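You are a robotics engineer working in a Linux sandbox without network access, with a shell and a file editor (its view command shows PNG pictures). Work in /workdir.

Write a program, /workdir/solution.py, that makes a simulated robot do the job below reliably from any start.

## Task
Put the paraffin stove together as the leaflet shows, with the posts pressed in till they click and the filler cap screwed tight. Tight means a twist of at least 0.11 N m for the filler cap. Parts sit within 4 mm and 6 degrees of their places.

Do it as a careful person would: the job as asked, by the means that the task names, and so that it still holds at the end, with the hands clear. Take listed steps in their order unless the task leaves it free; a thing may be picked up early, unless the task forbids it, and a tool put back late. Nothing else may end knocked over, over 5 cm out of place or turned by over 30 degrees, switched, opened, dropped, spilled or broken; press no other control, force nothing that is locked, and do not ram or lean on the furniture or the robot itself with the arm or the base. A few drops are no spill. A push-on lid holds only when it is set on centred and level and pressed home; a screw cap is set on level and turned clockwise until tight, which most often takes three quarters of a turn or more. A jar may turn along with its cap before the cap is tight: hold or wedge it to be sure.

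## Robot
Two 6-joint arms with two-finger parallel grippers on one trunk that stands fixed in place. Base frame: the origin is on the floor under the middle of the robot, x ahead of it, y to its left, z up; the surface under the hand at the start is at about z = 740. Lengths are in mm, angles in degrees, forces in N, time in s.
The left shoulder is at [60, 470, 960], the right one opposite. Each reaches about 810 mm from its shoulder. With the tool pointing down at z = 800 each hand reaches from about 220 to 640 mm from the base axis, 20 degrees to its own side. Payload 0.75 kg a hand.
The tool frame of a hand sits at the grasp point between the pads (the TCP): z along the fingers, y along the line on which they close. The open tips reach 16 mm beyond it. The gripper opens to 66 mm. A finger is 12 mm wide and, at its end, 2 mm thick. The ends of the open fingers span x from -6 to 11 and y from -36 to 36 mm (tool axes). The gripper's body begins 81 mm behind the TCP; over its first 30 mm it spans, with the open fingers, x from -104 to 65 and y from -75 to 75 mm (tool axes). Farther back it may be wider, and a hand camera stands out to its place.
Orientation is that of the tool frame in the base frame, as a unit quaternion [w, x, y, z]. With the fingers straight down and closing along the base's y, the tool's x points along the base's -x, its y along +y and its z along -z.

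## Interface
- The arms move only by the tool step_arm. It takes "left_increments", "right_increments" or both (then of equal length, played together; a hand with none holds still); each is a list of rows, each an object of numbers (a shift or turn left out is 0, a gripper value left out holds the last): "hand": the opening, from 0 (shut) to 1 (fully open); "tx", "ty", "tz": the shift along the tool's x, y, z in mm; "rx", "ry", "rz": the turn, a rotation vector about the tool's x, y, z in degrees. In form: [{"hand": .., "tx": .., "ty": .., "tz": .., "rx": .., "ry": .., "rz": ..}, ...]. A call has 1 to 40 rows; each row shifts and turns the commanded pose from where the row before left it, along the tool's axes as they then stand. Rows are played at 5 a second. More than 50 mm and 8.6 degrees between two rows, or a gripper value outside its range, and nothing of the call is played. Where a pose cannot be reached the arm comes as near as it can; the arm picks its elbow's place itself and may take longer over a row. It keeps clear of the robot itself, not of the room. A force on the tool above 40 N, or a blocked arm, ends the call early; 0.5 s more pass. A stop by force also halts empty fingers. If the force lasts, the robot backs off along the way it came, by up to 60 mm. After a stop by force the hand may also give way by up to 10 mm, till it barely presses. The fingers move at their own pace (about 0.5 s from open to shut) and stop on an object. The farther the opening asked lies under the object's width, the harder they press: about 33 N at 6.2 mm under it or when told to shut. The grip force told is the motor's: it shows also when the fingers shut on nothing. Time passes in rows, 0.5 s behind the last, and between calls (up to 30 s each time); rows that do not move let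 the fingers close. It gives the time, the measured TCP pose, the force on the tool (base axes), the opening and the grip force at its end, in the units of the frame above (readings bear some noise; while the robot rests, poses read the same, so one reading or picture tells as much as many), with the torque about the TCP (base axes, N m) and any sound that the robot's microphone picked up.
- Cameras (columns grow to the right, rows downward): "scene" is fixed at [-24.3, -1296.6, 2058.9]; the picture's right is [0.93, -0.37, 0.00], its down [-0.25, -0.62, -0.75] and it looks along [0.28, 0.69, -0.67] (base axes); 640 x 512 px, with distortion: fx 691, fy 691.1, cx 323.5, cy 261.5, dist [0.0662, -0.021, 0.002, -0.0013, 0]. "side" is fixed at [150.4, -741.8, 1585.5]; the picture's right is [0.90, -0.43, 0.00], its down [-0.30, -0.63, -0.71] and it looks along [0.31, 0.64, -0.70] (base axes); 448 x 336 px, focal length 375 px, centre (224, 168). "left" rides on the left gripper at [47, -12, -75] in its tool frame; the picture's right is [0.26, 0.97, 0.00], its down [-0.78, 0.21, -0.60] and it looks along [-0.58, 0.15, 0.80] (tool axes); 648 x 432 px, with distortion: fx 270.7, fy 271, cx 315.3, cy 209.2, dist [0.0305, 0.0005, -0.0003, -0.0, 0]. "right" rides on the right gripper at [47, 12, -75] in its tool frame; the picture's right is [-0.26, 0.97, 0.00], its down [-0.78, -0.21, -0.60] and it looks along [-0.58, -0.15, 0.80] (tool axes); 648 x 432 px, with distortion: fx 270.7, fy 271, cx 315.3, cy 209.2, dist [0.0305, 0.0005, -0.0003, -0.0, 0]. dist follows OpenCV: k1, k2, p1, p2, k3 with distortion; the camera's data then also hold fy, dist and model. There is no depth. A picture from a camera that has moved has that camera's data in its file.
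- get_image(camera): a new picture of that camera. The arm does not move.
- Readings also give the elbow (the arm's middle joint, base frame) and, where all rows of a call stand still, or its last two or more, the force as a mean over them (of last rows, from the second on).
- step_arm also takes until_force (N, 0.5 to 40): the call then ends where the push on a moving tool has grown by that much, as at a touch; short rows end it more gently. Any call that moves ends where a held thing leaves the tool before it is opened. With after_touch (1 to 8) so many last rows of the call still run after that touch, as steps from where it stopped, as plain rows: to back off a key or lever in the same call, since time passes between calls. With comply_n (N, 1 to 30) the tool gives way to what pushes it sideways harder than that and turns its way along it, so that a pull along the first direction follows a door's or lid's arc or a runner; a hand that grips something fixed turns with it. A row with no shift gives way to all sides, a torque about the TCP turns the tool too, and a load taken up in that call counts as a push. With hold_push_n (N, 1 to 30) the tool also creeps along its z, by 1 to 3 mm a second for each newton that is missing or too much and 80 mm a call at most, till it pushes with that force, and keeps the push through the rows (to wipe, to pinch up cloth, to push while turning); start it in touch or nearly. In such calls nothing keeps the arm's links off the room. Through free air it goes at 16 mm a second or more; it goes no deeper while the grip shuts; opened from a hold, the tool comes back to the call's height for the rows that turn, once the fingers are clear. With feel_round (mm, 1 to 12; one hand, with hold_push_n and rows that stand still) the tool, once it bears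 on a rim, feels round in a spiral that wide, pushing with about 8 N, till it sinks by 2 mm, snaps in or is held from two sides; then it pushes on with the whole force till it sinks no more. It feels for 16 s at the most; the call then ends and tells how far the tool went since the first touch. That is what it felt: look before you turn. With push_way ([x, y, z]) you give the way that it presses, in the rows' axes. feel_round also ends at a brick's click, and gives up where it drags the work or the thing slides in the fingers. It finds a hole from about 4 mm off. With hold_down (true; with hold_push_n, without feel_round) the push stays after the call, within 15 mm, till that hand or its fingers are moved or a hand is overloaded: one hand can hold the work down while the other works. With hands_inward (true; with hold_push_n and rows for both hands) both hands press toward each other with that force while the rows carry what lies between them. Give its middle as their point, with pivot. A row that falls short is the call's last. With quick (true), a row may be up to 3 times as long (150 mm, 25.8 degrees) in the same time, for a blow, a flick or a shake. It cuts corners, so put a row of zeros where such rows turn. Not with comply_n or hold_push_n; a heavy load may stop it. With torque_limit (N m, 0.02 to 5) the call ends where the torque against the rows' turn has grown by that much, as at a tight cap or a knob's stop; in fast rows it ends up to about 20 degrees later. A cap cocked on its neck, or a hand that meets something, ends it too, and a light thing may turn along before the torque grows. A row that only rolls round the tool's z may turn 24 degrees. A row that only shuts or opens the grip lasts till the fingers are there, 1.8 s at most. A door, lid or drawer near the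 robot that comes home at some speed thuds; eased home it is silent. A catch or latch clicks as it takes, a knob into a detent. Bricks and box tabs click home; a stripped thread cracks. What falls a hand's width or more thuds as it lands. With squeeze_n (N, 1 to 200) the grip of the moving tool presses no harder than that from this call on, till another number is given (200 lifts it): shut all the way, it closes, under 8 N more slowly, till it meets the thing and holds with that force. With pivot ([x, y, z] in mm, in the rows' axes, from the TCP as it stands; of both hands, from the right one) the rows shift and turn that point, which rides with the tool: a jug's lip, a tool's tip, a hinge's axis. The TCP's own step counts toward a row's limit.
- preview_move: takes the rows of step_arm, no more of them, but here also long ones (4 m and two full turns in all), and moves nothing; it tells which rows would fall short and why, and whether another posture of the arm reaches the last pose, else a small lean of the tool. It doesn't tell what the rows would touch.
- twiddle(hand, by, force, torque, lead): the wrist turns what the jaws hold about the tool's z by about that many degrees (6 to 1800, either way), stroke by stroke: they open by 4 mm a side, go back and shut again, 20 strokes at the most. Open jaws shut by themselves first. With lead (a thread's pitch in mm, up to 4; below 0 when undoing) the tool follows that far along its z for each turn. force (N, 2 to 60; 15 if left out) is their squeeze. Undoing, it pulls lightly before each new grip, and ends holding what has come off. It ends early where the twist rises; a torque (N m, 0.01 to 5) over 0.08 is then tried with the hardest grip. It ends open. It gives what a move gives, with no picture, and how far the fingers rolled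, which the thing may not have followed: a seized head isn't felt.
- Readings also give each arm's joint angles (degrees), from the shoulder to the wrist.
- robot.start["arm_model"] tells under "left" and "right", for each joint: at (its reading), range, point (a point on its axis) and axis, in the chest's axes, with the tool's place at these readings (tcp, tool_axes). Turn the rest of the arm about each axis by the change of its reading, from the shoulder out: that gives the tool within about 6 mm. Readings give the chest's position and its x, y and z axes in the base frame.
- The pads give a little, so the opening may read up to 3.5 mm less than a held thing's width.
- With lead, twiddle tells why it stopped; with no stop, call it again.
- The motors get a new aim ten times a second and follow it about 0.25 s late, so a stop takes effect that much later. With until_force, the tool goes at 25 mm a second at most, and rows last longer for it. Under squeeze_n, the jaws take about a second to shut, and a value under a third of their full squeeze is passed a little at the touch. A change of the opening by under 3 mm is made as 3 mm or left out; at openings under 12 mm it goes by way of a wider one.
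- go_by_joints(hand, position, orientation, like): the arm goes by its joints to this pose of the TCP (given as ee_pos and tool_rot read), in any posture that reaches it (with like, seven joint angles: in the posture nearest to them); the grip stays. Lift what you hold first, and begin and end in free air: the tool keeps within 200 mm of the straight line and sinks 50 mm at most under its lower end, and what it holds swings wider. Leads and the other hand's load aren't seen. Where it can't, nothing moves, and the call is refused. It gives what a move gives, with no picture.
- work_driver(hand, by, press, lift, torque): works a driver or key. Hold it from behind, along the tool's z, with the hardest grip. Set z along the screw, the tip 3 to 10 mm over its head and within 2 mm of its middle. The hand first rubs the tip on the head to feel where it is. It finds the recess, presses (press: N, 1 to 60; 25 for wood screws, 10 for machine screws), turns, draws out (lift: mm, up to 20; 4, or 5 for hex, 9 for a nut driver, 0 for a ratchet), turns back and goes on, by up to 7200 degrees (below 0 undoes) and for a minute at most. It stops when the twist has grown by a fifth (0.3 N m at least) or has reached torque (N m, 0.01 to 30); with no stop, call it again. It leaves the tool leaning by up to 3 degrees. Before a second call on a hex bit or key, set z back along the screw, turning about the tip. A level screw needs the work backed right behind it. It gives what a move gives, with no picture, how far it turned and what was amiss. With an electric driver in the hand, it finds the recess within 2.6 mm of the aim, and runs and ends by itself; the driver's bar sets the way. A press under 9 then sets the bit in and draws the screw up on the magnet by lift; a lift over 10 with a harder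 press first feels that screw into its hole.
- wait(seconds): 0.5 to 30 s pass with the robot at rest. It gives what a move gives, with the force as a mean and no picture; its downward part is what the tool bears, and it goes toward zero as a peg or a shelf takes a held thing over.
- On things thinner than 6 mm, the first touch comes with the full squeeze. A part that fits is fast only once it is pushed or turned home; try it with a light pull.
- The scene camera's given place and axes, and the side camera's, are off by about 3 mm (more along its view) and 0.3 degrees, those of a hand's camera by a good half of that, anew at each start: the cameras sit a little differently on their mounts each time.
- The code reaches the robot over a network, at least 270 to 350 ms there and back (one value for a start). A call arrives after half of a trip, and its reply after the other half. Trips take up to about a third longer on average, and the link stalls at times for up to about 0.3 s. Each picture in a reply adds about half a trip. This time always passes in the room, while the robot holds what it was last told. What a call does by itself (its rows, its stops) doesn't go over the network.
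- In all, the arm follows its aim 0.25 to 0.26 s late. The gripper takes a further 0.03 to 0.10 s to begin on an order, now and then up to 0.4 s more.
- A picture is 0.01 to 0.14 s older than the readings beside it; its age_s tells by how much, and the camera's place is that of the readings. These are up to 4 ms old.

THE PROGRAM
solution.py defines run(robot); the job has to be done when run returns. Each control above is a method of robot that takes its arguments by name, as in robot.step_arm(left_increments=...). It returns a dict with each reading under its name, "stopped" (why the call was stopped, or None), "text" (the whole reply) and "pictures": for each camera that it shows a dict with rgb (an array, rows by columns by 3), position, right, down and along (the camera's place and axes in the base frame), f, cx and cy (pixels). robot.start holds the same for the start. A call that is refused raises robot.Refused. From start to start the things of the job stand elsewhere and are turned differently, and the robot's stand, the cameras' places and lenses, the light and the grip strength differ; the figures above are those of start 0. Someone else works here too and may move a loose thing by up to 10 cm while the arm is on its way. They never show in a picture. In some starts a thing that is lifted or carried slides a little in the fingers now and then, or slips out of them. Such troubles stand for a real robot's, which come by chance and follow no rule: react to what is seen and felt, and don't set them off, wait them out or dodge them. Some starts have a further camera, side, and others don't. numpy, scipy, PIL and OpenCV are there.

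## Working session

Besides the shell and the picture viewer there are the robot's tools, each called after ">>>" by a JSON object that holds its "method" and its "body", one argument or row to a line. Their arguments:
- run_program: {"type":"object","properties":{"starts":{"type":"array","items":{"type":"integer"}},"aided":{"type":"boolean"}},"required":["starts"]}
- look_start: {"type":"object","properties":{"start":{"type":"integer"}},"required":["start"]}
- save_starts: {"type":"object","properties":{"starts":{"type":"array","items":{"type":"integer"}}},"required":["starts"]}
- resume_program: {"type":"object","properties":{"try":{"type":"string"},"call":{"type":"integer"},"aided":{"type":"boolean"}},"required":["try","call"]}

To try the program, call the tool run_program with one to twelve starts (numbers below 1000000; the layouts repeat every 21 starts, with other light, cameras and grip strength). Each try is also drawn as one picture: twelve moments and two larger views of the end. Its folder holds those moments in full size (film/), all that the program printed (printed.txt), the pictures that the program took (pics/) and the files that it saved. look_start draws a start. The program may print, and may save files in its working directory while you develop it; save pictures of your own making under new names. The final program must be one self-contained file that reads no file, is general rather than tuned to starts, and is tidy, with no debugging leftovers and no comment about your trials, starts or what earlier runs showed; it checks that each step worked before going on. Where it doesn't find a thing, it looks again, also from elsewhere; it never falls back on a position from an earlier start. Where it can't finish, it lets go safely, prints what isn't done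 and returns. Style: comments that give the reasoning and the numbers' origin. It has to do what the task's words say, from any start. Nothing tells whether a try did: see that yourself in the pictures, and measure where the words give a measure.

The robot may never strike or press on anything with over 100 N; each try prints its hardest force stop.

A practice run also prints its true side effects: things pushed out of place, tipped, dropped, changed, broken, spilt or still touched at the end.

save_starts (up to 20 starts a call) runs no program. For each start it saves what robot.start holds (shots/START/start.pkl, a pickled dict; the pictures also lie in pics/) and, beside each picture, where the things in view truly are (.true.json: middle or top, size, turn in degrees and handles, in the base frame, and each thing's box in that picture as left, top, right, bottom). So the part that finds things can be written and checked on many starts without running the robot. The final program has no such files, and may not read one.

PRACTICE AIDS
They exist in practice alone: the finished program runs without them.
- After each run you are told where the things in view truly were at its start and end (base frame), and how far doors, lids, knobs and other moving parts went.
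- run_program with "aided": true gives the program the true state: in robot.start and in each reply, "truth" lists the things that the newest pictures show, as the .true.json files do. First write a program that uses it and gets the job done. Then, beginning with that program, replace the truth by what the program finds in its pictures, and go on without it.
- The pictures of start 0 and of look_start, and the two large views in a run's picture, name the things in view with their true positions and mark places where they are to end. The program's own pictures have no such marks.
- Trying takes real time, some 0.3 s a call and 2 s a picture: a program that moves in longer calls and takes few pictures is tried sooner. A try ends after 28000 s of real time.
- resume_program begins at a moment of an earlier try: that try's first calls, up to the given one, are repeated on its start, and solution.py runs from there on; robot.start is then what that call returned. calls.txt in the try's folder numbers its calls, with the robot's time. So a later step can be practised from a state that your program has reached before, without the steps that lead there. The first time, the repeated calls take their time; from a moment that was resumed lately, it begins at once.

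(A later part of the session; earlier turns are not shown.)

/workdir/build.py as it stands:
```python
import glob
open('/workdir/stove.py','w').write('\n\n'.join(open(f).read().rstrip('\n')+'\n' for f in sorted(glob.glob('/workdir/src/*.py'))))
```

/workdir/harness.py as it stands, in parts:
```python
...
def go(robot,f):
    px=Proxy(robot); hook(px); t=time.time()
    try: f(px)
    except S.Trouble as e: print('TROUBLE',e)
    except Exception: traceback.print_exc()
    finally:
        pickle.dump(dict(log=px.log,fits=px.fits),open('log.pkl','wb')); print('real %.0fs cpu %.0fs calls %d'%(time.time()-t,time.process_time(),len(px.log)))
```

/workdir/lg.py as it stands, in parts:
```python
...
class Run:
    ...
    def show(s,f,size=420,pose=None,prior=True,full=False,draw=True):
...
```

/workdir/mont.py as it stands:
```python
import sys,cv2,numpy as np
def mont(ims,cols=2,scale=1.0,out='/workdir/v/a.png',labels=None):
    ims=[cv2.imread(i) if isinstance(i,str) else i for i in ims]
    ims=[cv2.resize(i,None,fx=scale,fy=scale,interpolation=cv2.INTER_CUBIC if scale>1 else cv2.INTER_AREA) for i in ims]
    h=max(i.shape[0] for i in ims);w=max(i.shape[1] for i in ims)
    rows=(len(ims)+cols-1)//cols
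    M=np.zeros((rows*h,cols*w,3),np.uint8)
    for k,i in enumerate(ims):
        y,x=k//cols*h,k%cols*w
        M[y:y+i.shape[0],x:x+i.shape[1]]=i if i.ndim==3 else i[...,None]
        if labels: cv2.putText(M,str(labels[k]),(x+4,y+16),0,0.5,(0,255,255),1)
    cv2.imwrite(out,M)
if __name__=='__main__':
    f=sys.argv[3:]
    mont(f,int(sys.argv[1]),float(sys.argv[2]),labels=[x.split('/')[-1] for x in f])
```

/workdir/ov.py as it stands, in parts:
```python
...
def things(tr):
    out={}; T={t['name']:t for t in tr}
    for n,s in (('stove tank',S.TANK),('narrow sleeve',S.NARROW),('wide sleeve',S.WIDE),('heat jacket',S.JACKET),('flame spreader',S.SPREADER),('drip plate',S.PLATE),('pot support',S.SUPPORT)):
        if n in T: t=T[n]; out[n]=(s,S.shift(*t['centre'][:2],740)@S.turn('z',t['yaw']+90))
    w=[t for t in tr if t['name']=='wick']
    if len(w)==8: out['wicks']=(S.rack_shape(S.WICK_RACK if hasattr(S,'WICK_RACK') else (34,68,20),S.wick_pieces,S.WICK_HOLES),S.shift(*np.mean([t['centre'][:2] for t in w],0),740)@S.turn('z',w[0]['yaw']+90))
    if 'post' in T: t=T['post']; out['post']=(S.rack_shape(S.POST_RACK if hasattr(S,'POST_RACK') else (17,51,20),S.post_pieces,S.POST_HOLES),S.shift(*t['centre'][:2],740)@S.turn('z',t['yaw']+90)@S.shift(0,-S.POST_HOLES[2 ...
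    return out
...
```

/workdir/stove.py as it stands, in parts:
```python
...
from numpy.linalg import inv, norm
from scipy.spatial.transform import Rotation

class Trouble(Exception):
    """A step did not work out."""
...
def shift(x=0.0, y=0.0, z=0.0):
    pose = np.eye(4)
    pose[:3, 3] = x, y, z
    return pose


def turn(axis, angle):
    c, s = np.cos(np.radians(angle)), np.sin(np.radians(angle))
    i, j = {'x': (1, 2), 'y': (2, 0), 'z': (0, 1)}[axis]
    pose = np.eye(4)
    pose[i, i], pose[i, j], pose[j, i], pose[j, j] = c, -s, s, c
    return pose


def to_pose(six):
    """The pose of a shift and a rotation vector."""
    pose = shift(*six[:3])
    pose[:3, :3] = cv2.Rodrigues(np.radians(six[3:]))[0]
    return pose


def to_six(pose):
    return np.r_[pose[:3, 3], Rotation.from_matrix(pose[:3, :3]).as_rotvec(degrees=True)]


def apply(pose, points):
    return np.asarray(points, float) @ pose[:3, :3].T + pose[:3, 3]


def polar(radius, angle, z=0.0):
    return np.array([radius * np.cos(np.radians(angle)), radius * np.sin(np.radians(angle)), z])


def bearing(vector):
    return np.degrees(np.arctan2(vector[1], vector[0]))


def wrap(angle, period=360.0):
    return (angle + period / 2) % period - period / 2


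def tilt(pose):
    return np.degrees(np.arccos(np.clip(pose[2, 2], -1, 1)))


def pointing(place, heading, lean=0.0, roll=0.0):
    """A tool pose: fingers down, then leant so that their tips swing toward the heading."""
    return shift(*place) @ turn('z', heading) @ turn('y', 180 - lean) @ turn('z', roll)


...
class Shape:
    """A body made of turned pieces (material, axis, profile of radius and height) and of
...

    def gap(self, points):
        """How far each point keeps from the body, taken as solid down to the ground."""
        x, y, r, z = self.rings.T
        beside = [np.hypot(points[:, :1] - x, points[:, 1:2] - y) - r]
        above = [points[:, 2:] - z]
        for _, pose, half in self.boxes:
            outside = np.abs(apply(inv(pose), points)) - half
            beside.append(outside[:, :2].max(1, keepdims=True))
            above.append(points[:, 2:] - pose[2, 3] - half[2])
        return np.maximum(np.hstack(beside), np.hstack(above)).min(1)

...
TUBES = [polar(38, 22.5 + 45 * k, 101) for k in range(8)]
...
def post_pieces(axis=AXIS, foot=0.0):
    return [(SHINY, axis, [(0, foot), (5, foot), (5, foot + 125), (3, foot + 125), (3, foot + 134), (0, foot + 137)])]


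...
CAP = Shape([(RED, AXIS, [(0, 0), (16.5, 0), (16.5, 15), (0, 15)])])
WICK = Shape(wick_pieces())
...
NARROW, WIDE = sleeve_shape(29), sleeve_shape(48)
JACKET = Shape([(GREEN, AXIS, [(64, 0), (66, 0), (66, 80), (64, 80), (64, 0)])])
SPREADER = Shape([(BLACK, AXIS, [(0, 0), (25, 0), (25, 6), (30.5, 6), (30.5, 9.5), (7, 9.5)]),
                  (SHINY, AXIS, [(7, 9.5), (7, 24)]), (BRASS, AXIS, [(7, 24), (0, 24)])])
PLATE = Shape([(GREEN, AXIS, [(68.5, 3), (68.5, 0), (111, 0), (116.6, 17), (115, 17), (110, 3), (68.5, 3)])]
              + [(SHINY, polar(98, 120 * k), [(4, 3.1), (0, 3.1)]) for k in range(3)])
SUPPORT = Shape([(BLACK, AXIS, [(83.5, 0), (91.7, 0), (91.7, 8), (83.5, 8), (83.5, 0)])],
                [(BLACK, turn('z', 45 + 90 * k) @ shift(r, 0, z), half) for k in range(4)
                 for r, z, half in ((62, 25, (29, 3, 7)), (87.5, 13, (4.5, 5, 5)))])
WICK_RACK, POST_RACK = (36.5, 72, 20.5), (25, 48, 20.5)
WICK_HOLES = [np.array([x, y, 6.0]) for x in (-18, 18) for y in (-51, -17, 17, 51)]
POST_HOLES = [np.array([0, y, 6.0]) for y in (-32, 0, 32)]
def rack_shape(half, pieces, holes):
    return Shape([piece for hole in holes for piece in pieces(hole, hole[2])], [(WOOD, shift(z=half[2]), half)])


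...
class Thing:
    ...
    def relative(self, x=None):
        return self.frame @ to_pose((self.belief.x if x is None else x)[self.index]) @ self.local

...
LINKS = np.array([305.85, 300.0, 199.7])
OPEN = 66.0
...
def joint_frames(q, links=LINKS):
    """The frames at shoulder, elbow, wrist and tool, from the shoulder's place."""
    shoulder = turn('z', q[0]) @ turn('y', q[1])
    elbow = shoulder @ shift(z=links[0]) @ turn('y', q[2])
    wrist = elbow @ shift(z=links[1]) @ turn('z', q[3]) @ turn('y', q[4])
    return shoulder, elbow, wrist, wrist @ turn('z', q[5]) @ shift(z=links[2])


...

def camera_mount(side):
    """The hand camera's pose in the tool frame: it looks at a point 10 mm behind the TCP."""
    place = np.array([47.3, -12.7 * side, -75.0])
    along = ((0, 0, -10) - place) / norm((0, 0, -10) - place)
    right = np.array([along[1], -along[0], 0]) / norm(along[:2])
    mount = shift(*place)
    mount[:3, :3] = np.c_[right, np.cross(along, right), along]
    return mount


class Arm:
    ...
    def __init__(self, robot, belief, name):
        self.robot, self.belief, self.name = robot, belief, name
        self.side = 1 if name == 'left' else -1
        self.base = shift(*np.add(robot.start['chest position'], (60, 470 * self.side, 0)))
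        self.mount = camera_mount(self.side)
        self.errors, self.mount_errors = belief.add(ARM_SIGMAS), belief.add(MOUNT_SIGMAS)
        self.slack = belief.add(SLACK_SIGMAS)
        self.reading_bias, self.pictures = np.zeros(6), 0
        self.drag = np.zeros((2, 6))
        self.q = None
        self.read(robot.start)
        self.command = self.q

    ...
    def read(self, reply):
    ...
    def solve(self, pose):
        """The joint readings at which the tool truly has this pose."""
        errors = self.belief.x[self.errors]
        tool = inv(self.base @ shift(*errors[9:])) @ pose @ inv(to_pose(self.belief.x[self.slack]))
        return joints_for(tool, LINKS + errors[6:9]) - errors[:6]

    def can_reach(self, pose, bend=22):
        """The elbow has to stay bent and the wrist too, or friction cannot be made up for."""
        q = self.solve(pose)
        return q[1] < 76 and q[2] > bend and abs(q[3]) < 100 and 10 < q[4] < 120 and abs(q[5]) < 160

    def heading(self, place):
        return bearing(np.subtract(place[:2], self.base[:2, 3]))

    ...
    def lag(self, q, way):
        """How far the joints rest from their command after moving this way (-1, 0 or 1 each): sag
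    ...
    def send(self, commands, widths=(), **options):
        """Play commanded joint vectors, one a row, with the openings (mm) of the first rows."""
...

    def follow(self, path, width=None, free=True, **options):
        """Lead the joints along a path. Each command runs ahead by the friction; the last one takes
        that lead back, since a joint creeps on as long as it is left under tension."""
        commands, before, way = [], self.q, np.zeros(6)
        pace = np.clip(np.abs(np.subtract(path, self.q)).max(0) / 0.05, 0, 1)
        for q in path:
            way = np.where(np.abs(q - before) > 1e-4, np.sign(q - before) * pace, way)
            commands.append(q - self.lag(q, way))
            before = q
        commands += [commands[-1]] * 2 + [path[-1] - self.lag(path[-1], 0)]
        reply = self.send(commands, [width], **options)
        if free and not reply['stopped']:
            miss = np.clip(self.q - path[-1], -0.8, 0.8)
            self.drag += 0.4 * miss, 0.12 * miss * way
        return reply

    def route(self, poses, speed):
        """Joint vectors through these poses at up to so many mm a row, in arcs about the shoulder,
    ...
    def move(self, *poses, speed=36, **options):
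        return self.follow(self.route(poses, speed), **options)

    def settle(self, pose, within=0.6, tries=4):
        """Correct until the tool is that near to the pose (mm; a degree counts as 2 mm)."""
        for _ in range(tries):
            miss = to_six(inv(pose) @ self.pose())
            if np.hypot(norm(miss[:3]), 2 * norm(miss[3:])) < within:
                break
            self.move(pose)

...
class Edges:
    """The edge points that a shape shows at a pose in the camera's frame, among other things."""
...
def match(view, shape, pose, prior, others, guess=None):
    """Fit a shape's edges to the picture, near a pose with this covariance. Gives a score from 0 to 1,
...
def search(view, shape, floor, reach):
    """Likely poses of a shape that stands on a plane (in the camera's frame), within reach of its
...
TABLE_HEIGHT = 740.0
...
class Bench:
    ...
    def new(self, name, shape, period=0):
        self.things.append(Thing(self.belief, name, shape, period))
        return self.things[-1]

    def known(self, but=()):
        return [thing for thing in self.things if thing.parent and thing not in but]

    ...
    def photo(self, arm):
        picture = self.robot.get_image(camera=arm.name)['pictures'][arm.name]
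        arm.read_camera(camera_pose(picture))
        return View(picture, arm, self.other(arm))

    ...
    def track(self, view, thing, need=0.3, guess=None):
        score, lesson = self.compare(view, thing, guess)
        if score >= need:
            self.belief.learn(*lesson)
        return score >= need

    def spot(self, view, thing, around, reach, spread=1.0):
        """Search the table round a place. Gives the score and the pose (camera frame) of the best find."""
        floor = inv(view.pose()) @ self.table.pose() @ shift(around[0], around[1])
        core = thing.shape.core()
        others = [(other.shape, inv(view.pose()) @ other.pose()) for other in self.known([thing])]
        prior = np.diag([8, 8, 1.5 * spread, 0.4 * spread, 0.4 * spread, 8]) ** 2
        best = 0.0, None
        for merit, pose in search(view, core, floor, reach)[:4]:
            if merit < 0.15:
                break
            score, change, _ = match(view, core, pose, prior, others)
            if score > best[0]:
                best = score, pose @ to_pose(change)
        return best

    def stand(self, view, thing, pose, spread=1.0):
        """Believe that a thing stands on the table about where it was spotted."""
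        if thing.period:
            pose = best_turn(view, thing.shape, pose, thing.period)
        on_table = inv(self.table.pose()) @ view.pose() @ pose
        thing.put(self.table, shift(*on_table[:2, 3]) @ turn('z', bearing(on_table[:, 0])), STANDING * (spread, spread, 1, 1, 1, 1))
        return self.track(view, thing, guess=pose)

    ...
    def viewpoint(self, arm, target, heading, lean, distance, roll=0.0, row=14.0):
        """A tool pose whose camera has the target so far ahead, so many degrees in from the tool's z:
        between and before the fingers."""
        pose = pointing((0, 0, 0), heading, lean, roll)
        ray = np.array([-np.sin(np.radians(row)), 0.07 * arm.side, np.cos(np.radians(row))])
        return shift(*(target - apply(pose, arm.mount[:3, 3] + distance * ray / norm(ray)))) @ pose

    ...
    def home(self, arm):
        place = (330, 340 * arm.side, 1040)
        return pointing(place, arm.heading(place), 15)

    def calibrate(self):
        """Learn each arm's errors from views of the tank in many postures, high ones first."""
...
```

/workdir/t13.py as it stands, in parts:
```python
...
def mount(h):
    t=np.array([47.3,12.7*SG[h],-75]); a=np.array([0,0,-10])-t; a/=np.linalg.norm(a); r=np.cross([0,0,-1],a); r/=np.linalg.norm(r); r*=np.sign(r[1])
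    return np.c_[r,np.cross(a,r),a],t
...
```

```bash
cd /workdir && python3 - <<'E'
import re
p='src/a_geo.py'; s=open(p).read()
s=s.replace('''    def gap(self, points):''','''    def points(self):
        """Points on the rims."""
        return np.array([polar(r, angle, z) + (x, y, 0) for x, y, r, z in self.rings
                         for angle in np.linspace(0, 360, 4 + int(r / 4), endpoint=False)])

    def gap(self, points):''')
open(p,'w').write(s)
p='src/d_arm.py'; s=open(p).read()
s=s.replace('''def camera_mount(side):''','''def lattice(low, high, step):
    axes = [np.linspace(a, b, 2 + int((b - a) / step)) for a, b in zip(low, high)]
    return np.stack(np.meshgrid(*axes), -1).reshape(-1, 3)


def finger_points(opening):
    """Measured in pictures: a finger widens from 12 to 48 mm and thickens from 3 to 24 mm."""
    x, y, z = lattice((-1, 0, -55), (1, 1, 16.5), 7).T
    x, y, z = np.r_[x, 0 * x], np.r_[y, y], np.r_[z, z]
    half = np.c_[x * np.interp(z, (-55, 16.5), (24, 6)), opening / 2 + y * np.interp(z, (-55, -10, 16.5), (24, 12.5, 3)), z]
    return np.vstack([half, half * (1, -1, 1)])


def body_points(side):
    """The fingers' rail, the camera, the motor and the wrist."""
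    return np.vstack([lattice((-24, -75, -100), (24, 75, -70), 16),
                      lattice((36, -12.7 * side - 13, -95), (65, -12.7 * side + 13, -66), 11),
                      lattice((-104, -28, -135), (-30, 28, -95), 20), lattice((-32, -32, -240), (32, 32, -100), 33)])


def camera_mount(side):''')
s=s.replace("self.mount = camera_mount(self.side)\n","self.mount, self.body = camera_mount(self.side), body_points(self.side)\n        self.held = None\n")
s=s.replace('''    def follow(self, path, width=None, free=True, **options):''','''    def follow(self, path, width=None, free=True, relax=True, **options):''')
s=s.replace('''        commands += [commands[-1]] * 2 + [path[-1] - self.lag(path[-1], 0)]
''','''        commands += [commands[-1]] * 2 + [path[-1] - self.lag(path[-1], 0)] if relax else []
''')
s=s[:s.index('    def settle(')]+'''    def nudge(self, step, rows=2, **options):
        """Carry the command on by a small shift. While the joints keep their direction, the friction
        stays as it is, and the tool follows to some tenths of a millimetre."""
        pose = self.pose()
        return self.send([self.command + self.solve(shift(*np.multiply(step, k / rows)) @ pose) - self.q
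                          for k in range(1, rows + 1)], **options)

    def relax(self, width=None):
        """Take all tension out of the joints."""
        return self.send([self.q - self.lag(self.q, 0)], [width])

    def grip(self, width, **options):
        return self.send([self.command], [width], **options)
'''
open(p,'w').write(s)
E
cat > src/g_hands.py <<'E'
# ---------------------------------------------------------------- finding, planning, taking and setting down

class Hands(Bench):
    """Handles things."""

    # -- keeping clear

    def clearance(self, arm, pose, opening=None, ignore=(), load=True):
        """How far the hand at this pose, with what it holds, keeps from all else (up to 40 mm)."""
        fingers = apply(pose, finger_points(arm.opening if opening is None else opening))
        rest = apply(pose, arm.body)
        if arm.held and load:
            rest = np.vstack([rest, apply(pose @ arm.held.relative(), arm.held.shape.points())])
        points = np.vstack([fingers, rest])
        least = min(40.0, points[:, 2].min() - self.table.pose()[2, 3])
        for thing in self.known([arm.held]):
            local = apply(inv(thing.pose()), rest if thing in ignore else points)
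            near = (norm(local[:, :2], axis=1) < thing.shape.radius + least) & (local[:, 2] < thing.shape.top + least)
            if near.any():
                least = min(least, thing.shape.gap(local[near]).min())
        # The other hand's points lie farther apart, hence the allowance.
        return min(least, self.other(arm).outside().query(points, distance_upper_bound=70)[0].min() - 20)

    def raised(self, arm, pose, height):
        """The pose lifted to this height, and drawn in as far as the arm's reach asks."""
        pose = shift(z=height - pose[2, 3]) @ pose
        back = shift(*polar(-10, arm.heading(pose[:3, 3])))
        for _ in range(15):
            if arm.solve(pose)[2] < 22:
                pose = back @ pose
        return pose

    def travel(self, arm, goal, width=None, then=(), **options):
        """Go to a pose, straight or else over everything that is in the way."""
        start, opening = arm.pose(), max(arm.opening, width or 0)
        ends = [(pose[:3, 3], self.clearance(arm, pose, opening)) for pose in (start, goal)]

        def is_clear(pose):
            need = min([20] + [room - 3 + 0.25 * norm(pose[:3, 3] - place) for place, room in ends])
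            return self.clearance(arm, pose, opening) >= need

        low, high = sorted((start[2, 3], goal[2, 3]))
        ways = [[]] + [[self.raised(arm, pose, height) for pose in (start, goal)] for height in np.arange(high, 1200, 30)]
        for way in ways:
            if all(is_clear(arm.pose(q=q)) for q in arm.route(way + [goal], 25)):
                return arm.move(*way, goal, *then, width=width, **options)
        raise Trouble(f'the {arm.name} hand has no free way')

    def ease(self, arm, poses, opening, ignore=()):
        """How well the arm can work at the first pose, coming by the others: the room round the hand,
        less a little for a stretched elbow, a straight wrist and rolled joints."""
        if not all(arm.can_reach(pose) for pose in poses):
            return -np.inf
        q = arm.solve(poses[0])
        strain = 0.15 * max(0, 45 - q[2]) + 0.2 * max(0, 28 - q[4]) + 0.04 * abs(q[3]) + 0.02 * abs(q[5])
        return min(12, *(self.clearance(arm, pose, opening, ignore, load=False) for pose in poses)) - strain

    def best_turn(self, arm, base, period, grip, opening, back, ignore=()):
        """Of the like ways to hold a thing that has this period, the ease and tool pose of the best."""
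        poses = [base @ turn('z', angle) @ grip for angle in np.arange(0, 360, period or 10)]
        return max(((self.ease(arm, [pose, shift(z=40) @ pose, pose @ shift(z=-back)], opening, ignore), pose) for pose in poses),
                   key=lambda entry: entry[0])

    def watch(self, arm, target, distance, keep_from=()):
        """Put a hand where its camera has a good view of a place at which the other hand works."""
        worker = self.other(arm)
        taken = cKDTree(np.vstack([apply(pose, np.vstack([worker.body, finger_points(40)])) for pose in keep_from] or [np.zeros(3)]))

        def merit(pose):
            room = taken.query(apply(pose, np.vstack([arm.body, finger_points(OPEN)])))[0].min()
            return min(self.ease(arm, [pose], OPEN), room - 35) - 0.03 * norm(apply(pose, arm.mount[:3, 3]) - target)

        poses = [self.viewpoint(arm, target, arm.heading(target) + swing, lean, distance + more, row=20)
                 for more in (0, 30, 60, 100) for lean in (42, 34, 26) for swing in (0, -12, 12, -24, 24)]
        self.travel(arm, max(poses, key=merit), width=OPEN)

    # -- finding

    def is_vacant(self, thing, pose):
        """Whether a find at this pose leaves room for all that is known."""
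        ring = apply(pose, [polar(0.5 * k * thing.shape.radius * (0.4 if thing.shape.boxes else 0.9), angle)
                            for k in range(3) for angle in range(0, 360, 45)])
        return all(other.shape.gap(apply(inv(other.pose()), ring)).min() > 0 for other in self.known([thing]))

    def find_in(self, views, thing, around, reach):
        """Search pictures for a thing, and take the best find."""
        thing.parent = None
        score, pose, view = max((self.spot(view, thing, around, reach) + (view,) for view in views), key=lambda entry: entry[0])
        if score < 0.3 or not self.stand(view, thing, pose):
            thing.parent = None
            return False
        for other in views:
            if other is not view:
                self.track(other, thing)
        return True

    def overview(self, arm, place, swing=0):
        target = np.r_[place[:2], TABLE_HEIGHT]
        poses = (self.viewpoint(arm, target, arm.heading(target) + swing, lean, 370, row=24) for lean in range(0, 50, 5))
        pose = next(filter(arm.can_reach, poses), None)
        if pose is None:
            return []
        self.travel(arm, pose, width=OPEN)
        return [self.photo(arm)]

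    def survey(self, arm, things):
        """Find the things on one arm's side of the table, the large ones first."""
        views = [view for x, y in ((340, 90), (370, 320), (600, 400), (600, 220))
                 for view in self.overview(arm, (x, y * arm.side))]
        for thing in sorted(things, key=lambda thing: -thing.shape.radius):
            self.find_in(views, thing, (480, 250 * arm.side), 420)
E
python3 - <<'E'
p='/workdir/src/d_arm.py'; s=open(p).read()
s=s.replace('''    def heading(self, place):''','''    def outside(self):
        """A search tree of points on the hand and along the forearm."""
        if self.tree[0] is not self.q:
            _, elbow, wrist, _ = (self.base @ frame for frame in joint_frames(self.q))
            forearm = apply(elbow, lattice((-35, -35, 0), (35, 35, LINKS[1]), 40))
            hand = apply(self.pose(), np.vstack([self.body, finger_points(self.opening)]))
            self.tree = self.q, cKDTree(np.vstack([forearm, hand]))
        return self.tree[1]

    def heading(self, place):''').replace("        self.held = None\n","        self.held, self.tree = None, (None, None)\n")
open(p,'w').write(s)
p='/workdir/src/a_geo.py'; s=open(p).read()
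s=s.replace("from scipy.spatial.transform","from scipy.spatial import cKDTree\nfrom scipy.spatial.transform")
open(p,'w').write(s)
p='/workdir/src/f_bench.py'; s=open(p).read()
s=s.replace('''        for merit, pose in search(view, core, floor, reach)[:4]:
            if merit < 0.15:
                break
''','''        finds = [pose for merit, pose in search(view, core, floor, reach) if merit > 0.15 and self.is_vacant(thing, view.pose() @ pose)]
        for pose in finds[:4]:
''')
s=s.replace('''    def spot(self, view''','''    def is_vacant(self, thing, pose):
        """Whether a find at this pose leaves room for all that is known."""
        inner = thing.shape.radius * (0.4 if thing.shape.boxes else 0.9)
        ring = apply(pose, [polar(radius, angle) for radius in (0, inner / 2, inner) for angle in range(0, 360, 45)])
        return all(other.shape.gap(apply(inv(other.pose()), ring)).min() > 0 for other in self.known([thing]))

    def spot(self, view''')
open(p,'w').write(s)
p='/workdir/src/g_hands.py'; s=open(p).read()
a=s.index('    def is_vacant'); b=s.index('    def find_in'); s=s[:a]+s[b:]
open(p,'w').write(s)
p='/workdir/harness.py'; s=open(p).read()
s+='''
class P(pickle.Pickler):
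    def persistent_id(s,o): return 'robot' if isinstance(o,Proxy) else None
def save(B,name):
    B.calls=getattr(B,'calls0',0)+len(B.robot.log)-1
    with open(f'state_{name}.pkl','wb') as f: P(f).dump(B)
    print(f'== saved {name} at call {B.calls} t={B.robot.t}')
def load(robot,run,name):
    import glob
    class U(pickle.Unpickler):
        def persistent_load(s,i): return robot
    B=U(open(sorted(glob.glob(f'/workdir/runs/{run}*'))[0]+f'/state_{name}.pkl','rb')).load(); B.calls0=B.calls
    return B
'''
open(p,'w').write(s)
E
python3 build.py
cat > solution.py <<'E'
import sys; sys.path.insert(0,'/workdir')
from harness import *
from stove import *
def f(robot):
    B=Hands(robot); B.calibrate()
    print(to_six(B.tank.pose()))
    n=B.new
    B.cap=n('cap',CAP); B.wicks=n('wick rack',rack_shape(WICK_RACK,wick_pieces,WICK_HOLES)); B.posts=n('post rack',rack_shape(POST_RACK,post_pieces,POST_HOLES)); B.plate=n('plate',PLATE,120)
    B.narrow=n('narrow',NARROW); B.wide=n('wide',WIDE); B.jacket=n('jacket',JACKET); B.spreader=n('spreader',SPREADER); B.support=n('support',SUPPORT,90)
    B.survey(B.right,[B.narrow,B.wide,B.jacket,B.spreader,B.support]); B.travel(B.right,B.home(B.right))
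    B.survey(B.left,[B.cap,B.wicks,B.posts,B.plate])
    for t in B.things: print(t.name,t.parent and to_six(t.pose())[[0,1,2,5]],[round(float(x['score']),2) for x in robot.fits if x['name']==t.name])
    save(B,'survey')
def run(robot): go(robot,f)
E
```

```text
(no output)
```

>>> {"method": "run_program", "body": {
  "starts": [0,4,9],
  "aided": true
}}

```text
start 0: the program ran to its end; ended at 123 s after 47 calls; force stops 0; side effects: none; picture: runs/013_start0/film.png
truly, at the start (base frame, mm): stove tank middle [494.0, 38.0, 790.0], turned -94.0 degrees; wick middle [569.0, 321.0, 803.0], turned -96.0 degrees; wick middle [565.0, 287.0, 803.0], turned -96.0 degrees; wick middle [562.0, 253.0, 803.0], turned -96.0 degrees; wick middle [559.0, 219.0, 803.0], turned -96.0 degrees; wick middle [604.0, 317.0, 803.0], turned -96.0 degrees; wick middle [601.0, 283.0, 803.0], turned -96.0 degrees; wick middle [598.0, 249.0, 803.0], turned -96.0 degrees; wick middle [594.0, 216.0, 803.0], turned -96.0 degrees; narrow sleeve middle [385.0, -161.0, 780.0], turned -94.0 degrees; wide sleeve middle [548.0, -320.0, 780.0], turned -76.0 degrees; heat jacket middle [544.0, -176.0, 780.0], turned -90.0 degrees; flame spreader middle [292.0, -81.0, 752.0], turned -85.0 degrees; drip plate middle [366.0, 308.0, 748.0], turned -89.0 degrees; pot support middle [359.0, -334.0, 756.0], turned -92.0 degrees; post middle [622.0, 465.0, 814.0], turned -95.0 degrees
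truly, at the end (base frame, mm): stove tank middle [494.0, 38.0, 790.0], turned -94.0 degrees; wick middle [569.0, 321.0, 803.0], turned -96.0 degrees; wick middle [565.0, 287.0, 803.0], turned -96.0 degrees; wick middle [562.0, 253.0, 803.0], turned -96.0 degrees; wick middle [559.0, 219.0, 803.0], turned -96.0 degrees; wick middle [604.0, 317.0, 803.0], turned -96.0 degrees; wick middle [601.0, 283.0, 803.0], turned -96.0 degrees; wick middle [598.0, 249.0, 803.0], turned -96.0 degrees; wick middle [594.0, 216.0, 803.0], turned -96.0 degrees; narrow sleeve middle [385.0, -161.0, 780.0], turned -94.0 degrees; wide sleeve middle [548.0, -320.0, 780.0], turned -76.0 degrees; heat jacket middle [544.0, -176.0, 780.0], turned -90.0 degrees; flame spreader middle [292.0, -81.0, 752.0], turned -85.0 degrees; drip plate middle [366.0, 308.0, 748.0], turned -89.0 degrees; pot support middle [359.0, -334.0, 756.0], turned -92.0 degrees; post middle [622.0, 465.0, 814.0], turned -95.0 degrees
[500.02  38.84 740.25  -0.03   0.05  -4.41]
tank [500.17  37.01 739.91  -4.62] [0.46, 0.46, 0.43, 0.48, 0.34, 0.46, 0.42, 0.51, 0.5, 0.5, 0.47, 0.44, 0.46, 0.46, 0.46, 0.43, 0.48, 0.34, 0.46, 0.42, 0.51, 0.5, 0.5, 0.47, 0.44, 0.46]
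cap [281.71  29.51 739.86  -0.  ] [0.35, 0.0, 0.0, 0.0]
wick rack [620.16 228.31 740.09  84.27] [0.65, 0.13, 0.25, 0.18]
post rack [621.98 431.62 740.38  -4.98] [0.5, 0.5, 0.39, 0.15]
plate [373.71 306.79 739.85   0.91] [0.64, 0.6, 0.57, 0.56]
narrow [ 391.7  -160.94  739.83   -0.06] [0.6, 0.39, 0.0, 0.0]
wide [ 554.55 -319.3   740.09    0.49] [0.65, 0.56, 0.53, 0.53]
jacket [ 550.67 -175.1   739.68    0.55] [0.7, 0.46, 0.43, 0.52]
spreader [298.73 -80.87 739.87   0.03] [0.57, 0.51, 0.0, 0.0]
support [ 365.24 -332.45  739.71   87.97] [0.71, 0.62, 0.0, 0.0]
== saved survey at call 47 t=122.0
real 117s cpu 21s calls 48

start 4: the program ran to its end; ended at 121 s after 47 calls; force stops 0; side effects: none; picture: runs/013_start4/film.png
truly, at the start (base frame, mm): stove tank middle [494.0, 19.0, 790.0], turned -87.0 degrees; wick middle [577.0, 304.0, 803.0], turned -96.0 degrees; wick middle [573.0, 270.0, 803.0], turned -96.0 degrees; wick middle [570.0, 236.0, 803.0], turned -96.0 degrees; wick middle [566.0, 203.0, 803.0], turned -96.0 degrees; wick middle [612.0, 300.0, 803.0], turned -96.0 degrees; wick middle [609.0, 267.0, 803.0], turned -96.0 degrees; wick middle [605.0, 233.0, 803.0], turned -96.0 degrees; wick middle [602.0, 199.0, 803.0], turned -96.0 degrees; narrow sleeve middle [422.0, -185.0, 780.0], turned -109.0 degrees; wide sleeve middle [594.0, -372.0, 780.0], turned -113.0 degrees; heat jacket middle [572.0, -202.0, 780.0], turned -87.0 degrees; flame spreader middle [327.0, -163.0, 752.0], turned -99.0 degrees; drip plate middle [382.0, 334.0, 748.0], turned -98.0 degrees; pot support middle [357.0, -348.0, 756.0], turned -95.0 degrees; post middle [582.0, 438.0, 814.0], turned -89.0 degrees
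truly, at the end (base frame, mm): stove tank middle [494.0, 19.0, 790.0], turned -87.0 degrees; wick middle [577.0, 304.0, 803.0], turned -96.0 degrees; wick middle [573.0, 270.0, 803.0], turned -96.0 degrees; wick middle [570.0, 236.0, 803.0], turned -96.0 degrees; wick middle [566.0, 203.0, 803.0], turned -96.0 degrees; wick middle [612.0, 300.0, 803.0], turned -96.0 degrees; wick middle [609.0, 267.0, 803.0], turned -96.0 degrees; wick middle [605.0, 233.0, 803.0], turned -96.0 degrees; wick middle [602.0, 199.0, 803.0], turned -96.0 degrees; narrow sleeve middle [422.0, -185.0, 780.0], turned -109.0 degrees; wide sleeve middle [594.0, -372.0, 780.0], turned -113.0 degrees; heat jacket middle [572.0, -202.0, 780.0], turned -87.0 degrees; flame spreader middle [327.0, -163.0, 752.0], turned -99.0 degrees; drip plate middle [382.0, 334.0, 748.0], turned -98.0 degrees; pot support middle [357.0, -348.0, 756.0], turned -95.0 degrees; post middle [582.0, 438.0, 814.0], turned -89.0 degrees
[495.93  17.81 739.88   0.07   0.04   3.34]
tank [493.14  16.89 738.55   3.21] [0.45, 0.46, 0.44, 0.47, 0.32, 0.45, 0.41, 0.47, 0.47, 0.46, 0.45, 0.44, 0.45, 0.45, 0.46, 0.44, 0.47, 0.32, 0.45, 0.41, 0.47, 0.47, 0.46, 0.45, 0.44, 0.45]
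cap [310.87 114.72 738.96  -0.  ] [0.45, 0.0, 0.0, 0.0]
wick rack [619.47 210.06 738.46  84.04] [0.63, 0.11, 0.25, 0.18]
post rack [579.13 403.04 738.44  -1.98] [0.6, 0.32, 0.51, 0.34]
plate [381.38 331.89 739.38 111.98] [0.63, 0.6, 0.61, 0.6]
narrow [ 419.55 -186.6   738.66    0.58] [0.66, 0.56, 0.0, 0.63]
wide [ 592.32 -373.49  737.91    0.74] [0.53, 0.49, 0.47, 0.48]
jacket [ 570.39 -203.47  737.89    1.9 ] [0.5, 0.47, 0.45, 0.38]
spreader [ 326.05 -164.44  738.64   -0.01] [0.55, 0.65, 0.0, 0.0]
support [ 355.29 -348.9   738.3    84.61] [0.67, 0.57, 0.0, 0.0]
== saved survey at call 47 t=120.4
real 116s cpu 21s calls 48

start 9: the program ran to its end; ended at 122 s after 47 calls; force stops 0; side effects: none; picture: runs/013_start9/film.png
truly, at the start (base frame, mm): stove tank middle [475.0, 24.0, 790.0], turned -88.0 degrees; wick middle [570.0, 318.0, 803.0], turned -90.0 degrees; wick middle [570.0, 284.0, 803.0], turned -90.0 degrees; wick middle [570.0, 250.0, 803.0], turned -90.0 degrees; wick middle [570.0, 216.0, 803.0], turned -90.0 degrees; wick middle [606.0, 318.0, 803.0], turned -90.0 degrees; wick middle [606.0, 284.0, 803.0], turned -90.0 degrees; wick middle [606.0, 250.0, 803.0], turned -90.0 degrees; wick middle [606.0, 216.0, 803.0], turned -90.0 degrees; narrow sleeve middle [392.0, -159.0, 780.0], turned -62.0 degrees; wide sleeve middle [562.0, -364.0, 780.0], turned -93.0 degrees; heat jacket middle [551.0, -193.0, 780.0], turned -92.0 degrees; flame spreader middle [286.0, -127.0, 752.0], turned -85.0 degrees; drip plate middle [412.0, 324.0, 748.0], turned -90.0 degrees; pot support middle [356.0, -335.0, 756.0], turned -98.0 degrees; post middle [617.0, 457.0, 814.0], turned -83.0 degrees
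truly, at the end (base frame, mm): stove tank middle [475.0, 24.0, 790.0], turned -88.0 degrees; wick middle [570.0, 318.0, 803.0], turned -90.0 degrees; wick middle [570.0, 284.0, 803.0], turned -90.0 degrees; wick middle [570.0, 250.0, 803.0], turned -90.0 degrees; wick middle [570.0, 216.0, 803.0], turned -90.0 degrees; wick middle [606.0, 318.0, 803.0], turned -90.0 degrees; wick middle [606.0, 284.0, 803.0], turned -90.0 degrees; wick middle [606.0, 250.0, 803.0], turned -90.0 degrees; wick middle [606.0, 216.0, 803.0], turned -90.0 degrees; narrow sleeve middle [392.0, -159.0, 780.0], turned -62.0 degrees; wide sleeve middle [562.0, -364.0, 780.0], turned -93.0 degrees; heat jacket middle [551.0, -193.0, 780.0], turned -92.0 degrees; flame spreader middle [286.0, -127.0, 752.0], turned -85.0 degrees; drip plate middle [412.0, 324.0, 748.0], turned -90.0 degrees; pot support middle [356.0, -335.0, 756.0], turned -98.0 degrees; post middle [617.0, 457.0, 814.0], turned -83.0 degrees
[468.03  24.85 739.92   0.05  -0.04   2.  ]
tank [466.94  23.13 739.22   1.95] [0.43, 0.42, 0.39, 0.44, 0.46, 0.4, 0.5, 0.5, 0.5, 0.46, 0.45, 0.47, 0.43, 0.42, 0.39, 0.44, 0.46, 0.4, 0.49, 0.5, 0.5, 0.46, 0.45, 0.47]
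cap [297.04 104.27 739.2    0.  ] [0.39, 0.0, 0.0, 0.0]
wick rack [581.48 264.94 739.1  179.71] [0.57, 0.52, 0.35, 0.52]
post rack [612.84 422.46 737.75   5.95] [0.62, 0.33, 0.44, 0.47]
plate [406.69 322.93 739.01  -0.55] [0.66, 0.55, 0.56, 0.63]
narrow [ 382.55 -158.4   739.62   -0.03] [0.69, 0.0, 0.0, 0.0]
wide [ 551.75 -364.39  739.92    0.39] [0.59, 0.57, 0.51, 0.55]
jacket [ 541.   -192.8   739.42    0.32] [0.57, 0.49, 0.46, 0.48]
spreader [ 277.34 -125.91  739.67    0.01] [0.68, 0.5, 0.0, 0.0]
support [ 345.14 -334.23  739.96   81.46] [0.7, 0.59, 0.0, 0.0]
== saved survey at call 47 t=121.1
real 116s cpu 20s calls 48
```

```bash
cd /workdir && cat > t29.py <<'E'
from lg import *
import sys
R=Run(sys.argv[1]); names=sys.argv[2].split(',')
F=[f for f in R.fits if f['name'] in names]
if len(sys.argv)>3: F=eval('F['+sys.argv[3]+']')
mont([R.show(f,size=int(sys.argv[4]) if len(sys.argv)>4 else 330) for f in F],4)
E
python3 t29.py 013_start0 "wick rack,post rack,cap" :9
```

```text
(no output)
```

View /workdir/v/a.png

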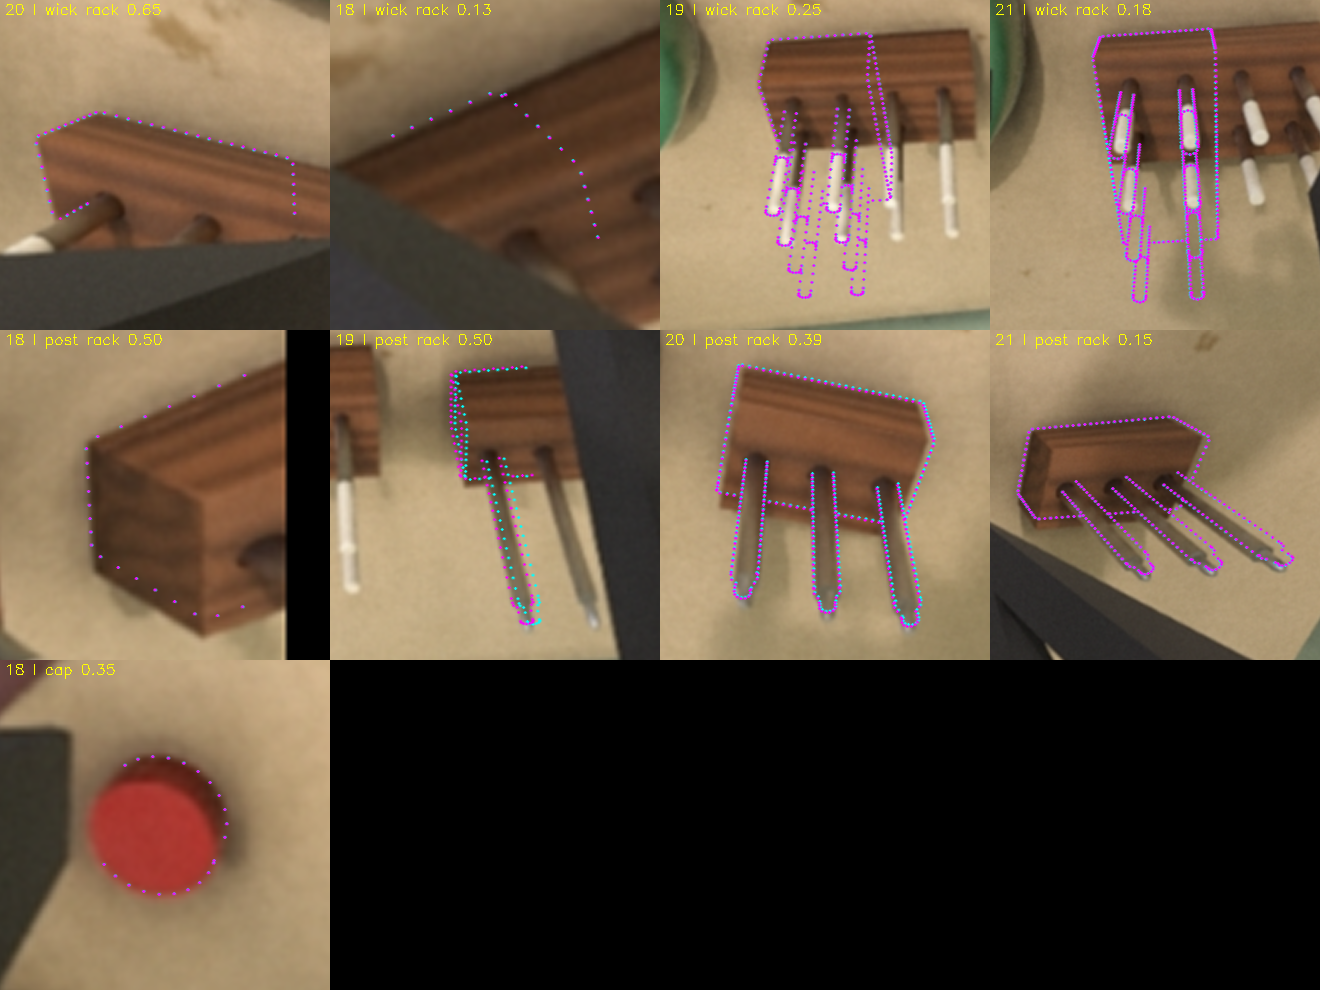

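```bash
cd /workdir && cat > t30.py <<'E'
from lg import *
D=[]
for r in ('013_start0','013_start4','013_start9'):
    R=Run(r)
    for f in R.fits:
        if f['name']=='post rack' and f['n']>=R.fits[-1]['n']-2: D.append((R,R.view(f['n'],f['free']),f))
D=[d for d in D if S.Edges(d[1],d[2]['shape'],d[2]['pose']).share>0.9]; print(len(D))
def shape(p):
    hx,hy,hz,pitch,sh,top,r,rs=p
    return S.Shape([(S.SHINY,(0,y),[(0,6),(r,6),(r,sh),(rs,sh),(rs,top-3),(0,top)]) for y in(-pitch,0,pitch)],[(S.WOOD,S.shift(z=hz),(hx,hy,hz))])
def ev(p):
    out=[]
    for R,v,f in D:
        sc,ch,_=S.match(v,shape(p),f['pose']@S.to_pose(f['change']),np.diag([3,3,1,.2,.2,2])**2,f['others']); out.append(sc)
    return np.mean(out)
p=np.array([28,48,20.5,32,131,143,5,3.]); best=ev(p); print(best)
for st in (1.5,.7):
  for i in range(len(p)):
    for d in (st,-st):
        while True:
            q=p.copy(); q[i]+=d*(0.3 if i>=6 else 1); e=ev(q)
            if e>best: best,p=e,q
            else: break
  print(p,best)
ims=[]
for R,v,f in D:
    T=f['pose']@S.to_pose(f['change']); sc,ch,_=S.match(v,shape(p),T,np.diag([3,3,1,.2,.2,2])**2,f['others'])
    ims.append(R.show(dict(f,shape=shape(p),score=sc),pose=T@S.to_pose(ch),prior=False))
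mont(ims[:6],3)
E
time python3 t30.py
```

```text
6
0.5237882591772011
[ 31.    46.5   19.    32.   128.   141.5    5.     3.45] 0.6157522409157202
[ 30.3   45.8   19.    32.   128.   140.8    5.21   3.45] 0.6305228889739634
real	0m13.535s
user	0m22.535s
sys	0m0.132s
```

View /workdir/v/a.png

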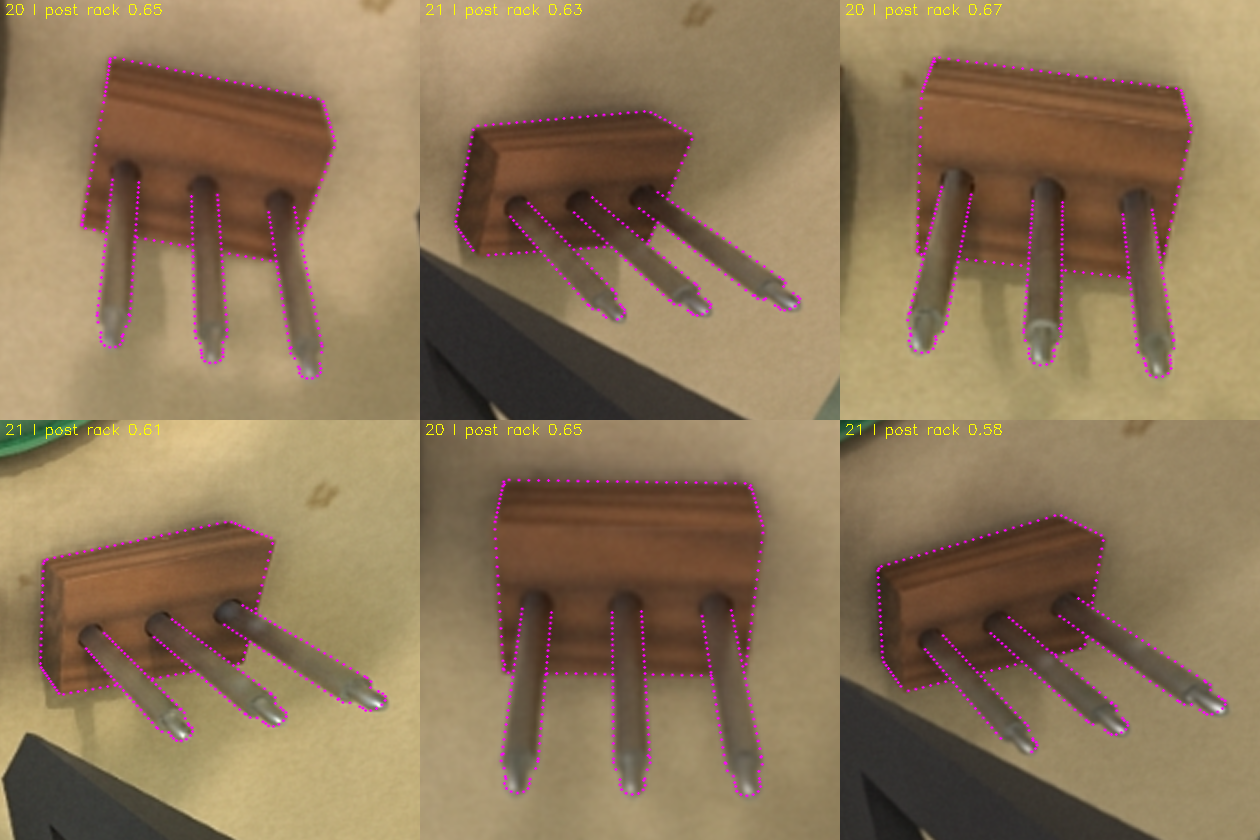

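```bash
cd /workdir && python3 - <<'E'
p='src/b_parts.py'; s=open(p).read()
s=s.replace("(5, foot + 125), (3, foot + 125), (3, foot + 134), (0, foot + 137)","(5, foot + 122), (3.3, foot + 122), (3.3, foot + 133), (0, foot + 136)").replace("(25, 48, 20.5)","(30, 46, 19)")
open(p,'w').write(s)
p='src/f_bench.py'; s=open(p).read()
s=s.replace('''            if score > best[0]:
                best = score, pose @ to_pose(change)''','''            # A corner alone fits anywhere, so what is mostly out of sight counts for less.
            score *= min(1, 0.3 + Edges(view, core, pose).share)
            if score > best[0]:
                best = score, pose @ to_pose(change)''')
open(p,'w').write(s)
p='src/g_hands.py'; s=open(p).read()
s+='''
    # -- taking and setting down

    def plan(self, arm, thing, grips, seat, opening):
        """The grip that suits both ends best, as the tool's poses for taking and for setting down."""
        options = []
        for grip in grips:
            (first, take), (second, put) = (self.best_turn(arm, base, thing.period, grip, opening, back, [thing])
                                            for base, back in ((thing.pose(), BACK), (seat, 0)))
            options.append((min(first, second) + 0.2 * (first + second), take, put))
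        merit, take, put = max(options, key=lambda option: option[0])
        if merit < -8:
            raise Trouble(f'there is no way to handle the {thing.name}')
        return take, put

    def hold(self, arm, thing, grip):
        """Believe that the fingers have a thing, centred between them by the grip."""
        local = inv(arm.pose()) @ thing.pose()
        slip = to_six(local @ grip)
        thing.put(arm, np.eye(4), HELD, inv(to_pose(slip * (0, 1, 0, 1, 0, 1))) @ local)
        arm.held = thing

    def aim(self, arm, seat):
        """The tool pose that brings what it holds to a seat, with the least turn about its axis."""
        thing = arm.held
        yaw = bearing((inv(seat) @ thing.pose())[:, 0])
        yaw -= wrap(yaw, thing.period) if thing.period else 0
        return seat @ turn('z', yaw) @ inv(thing.relative())
'''
s=s.replace('''class Hands(Bench):''','''BACK = 55.0
HELD = np.array([1.5, 0.7, 1.5, 1.5, 2.0, 1.5])


class Hands(Bench):''')
open(p,'w').write(s)
E
python3 build.py
cat > solution.py <<'E'
import sys; sys.path.insert(0,'/workdir')
from harness import *
from stove import *
def f(robot):
    B=load(robot,'013_start9','survey'); L,R=B.left,B.right
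    B.posts.shape=rack_shape(POST_RACK,post_pieces,POST_HOLES)
    holes=sorted(WICK_HOLES,key=lambda h:norm(apply(B.wicks.pose(),h)-L.base[:3,3]))
    for k in range(2):
        h=holes.pop(0); B.wicks.shape=rack_shape(WICK_RACK,wick_pieces,holes)
        w=B.new('wick',WICK); w.put(B.wicks,shift(*h),(.3,.3,.3,.7,.7,0))
        seat=lambda z:B.tank.pose()@shift(*TUBES[k*3])@shift(z=z)
        t=time.process_time()
        take,put=B.plan(L,w,[pointing((0,0,98),0,lean) for lean in(32,38,44,50)],seat(-60),24)
        print('plan',time.process_time()-t,L.solve(take),L.solve(put),B.clearance(L,take,24,[w]))
        grip=inv(w.pose())@take
        if k==0: B.watch(R,apply(B.tank.pose(),(0,0,110)),190,[put,shift(z=80)@put])
        B.travel(L,take@shift(z=-BACK),width=24)
        v=B.photo(L); print(B.track(v,B.wicks),B.track(v,w),to_six(w.relative()))
        take=w.pose()@grip; L.move(take,speed=24); print('at grasp',to_six(inv(take)@L.pose()))
        L.grip(0,squeeze_n=20); print('opening',L.opening,to_six(inv(take)@L.pose()))
        B.hold(L,w,grip)
        up=shift(z=50)@L.pose(); L.move(up,speed=14); print('lifted',to_six(inv(up)@L.pose()))
        B.travel(L,shift(z=75)@put)
        for j in range(2):
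            for a in(R,L):
                v=B.photo(a); print(a.name,B.track(v,B.tank),B.track(v,w),B.belief.x[w.index],[round(float(x['score']),2) for x in robot.fits[-2:]],to_six(inv(seat(0))@w.pose()))
            if j==0: L.move(B.aim(L,seat(7)),relax=False,free=False,speed=5)
        for j in range(12):
            m=apply(inv(seat(0)),w.pose()[:3,3]); d=B.tank.pose()[:3,:3]@np.r_[-m[:2]*(0.8 if m[2]>-3 else 0),-2 if m[2]>-5 else -12]
            L.nudge(d); print(j,apply(inv(seat(0)),w.pose()[:3,3]),tilt(w.pose()).round(1),L.force)
            if m[2]<-50: break
        B.photo(R); L.relax(); L.grip(20); L.held=None; w.parent=None
        L.move(L.pose()@shift(z=-50)); B.photo(R); B.photo(L)
def run(robot): go(robot,f)
E
```

```text
(no output)
```

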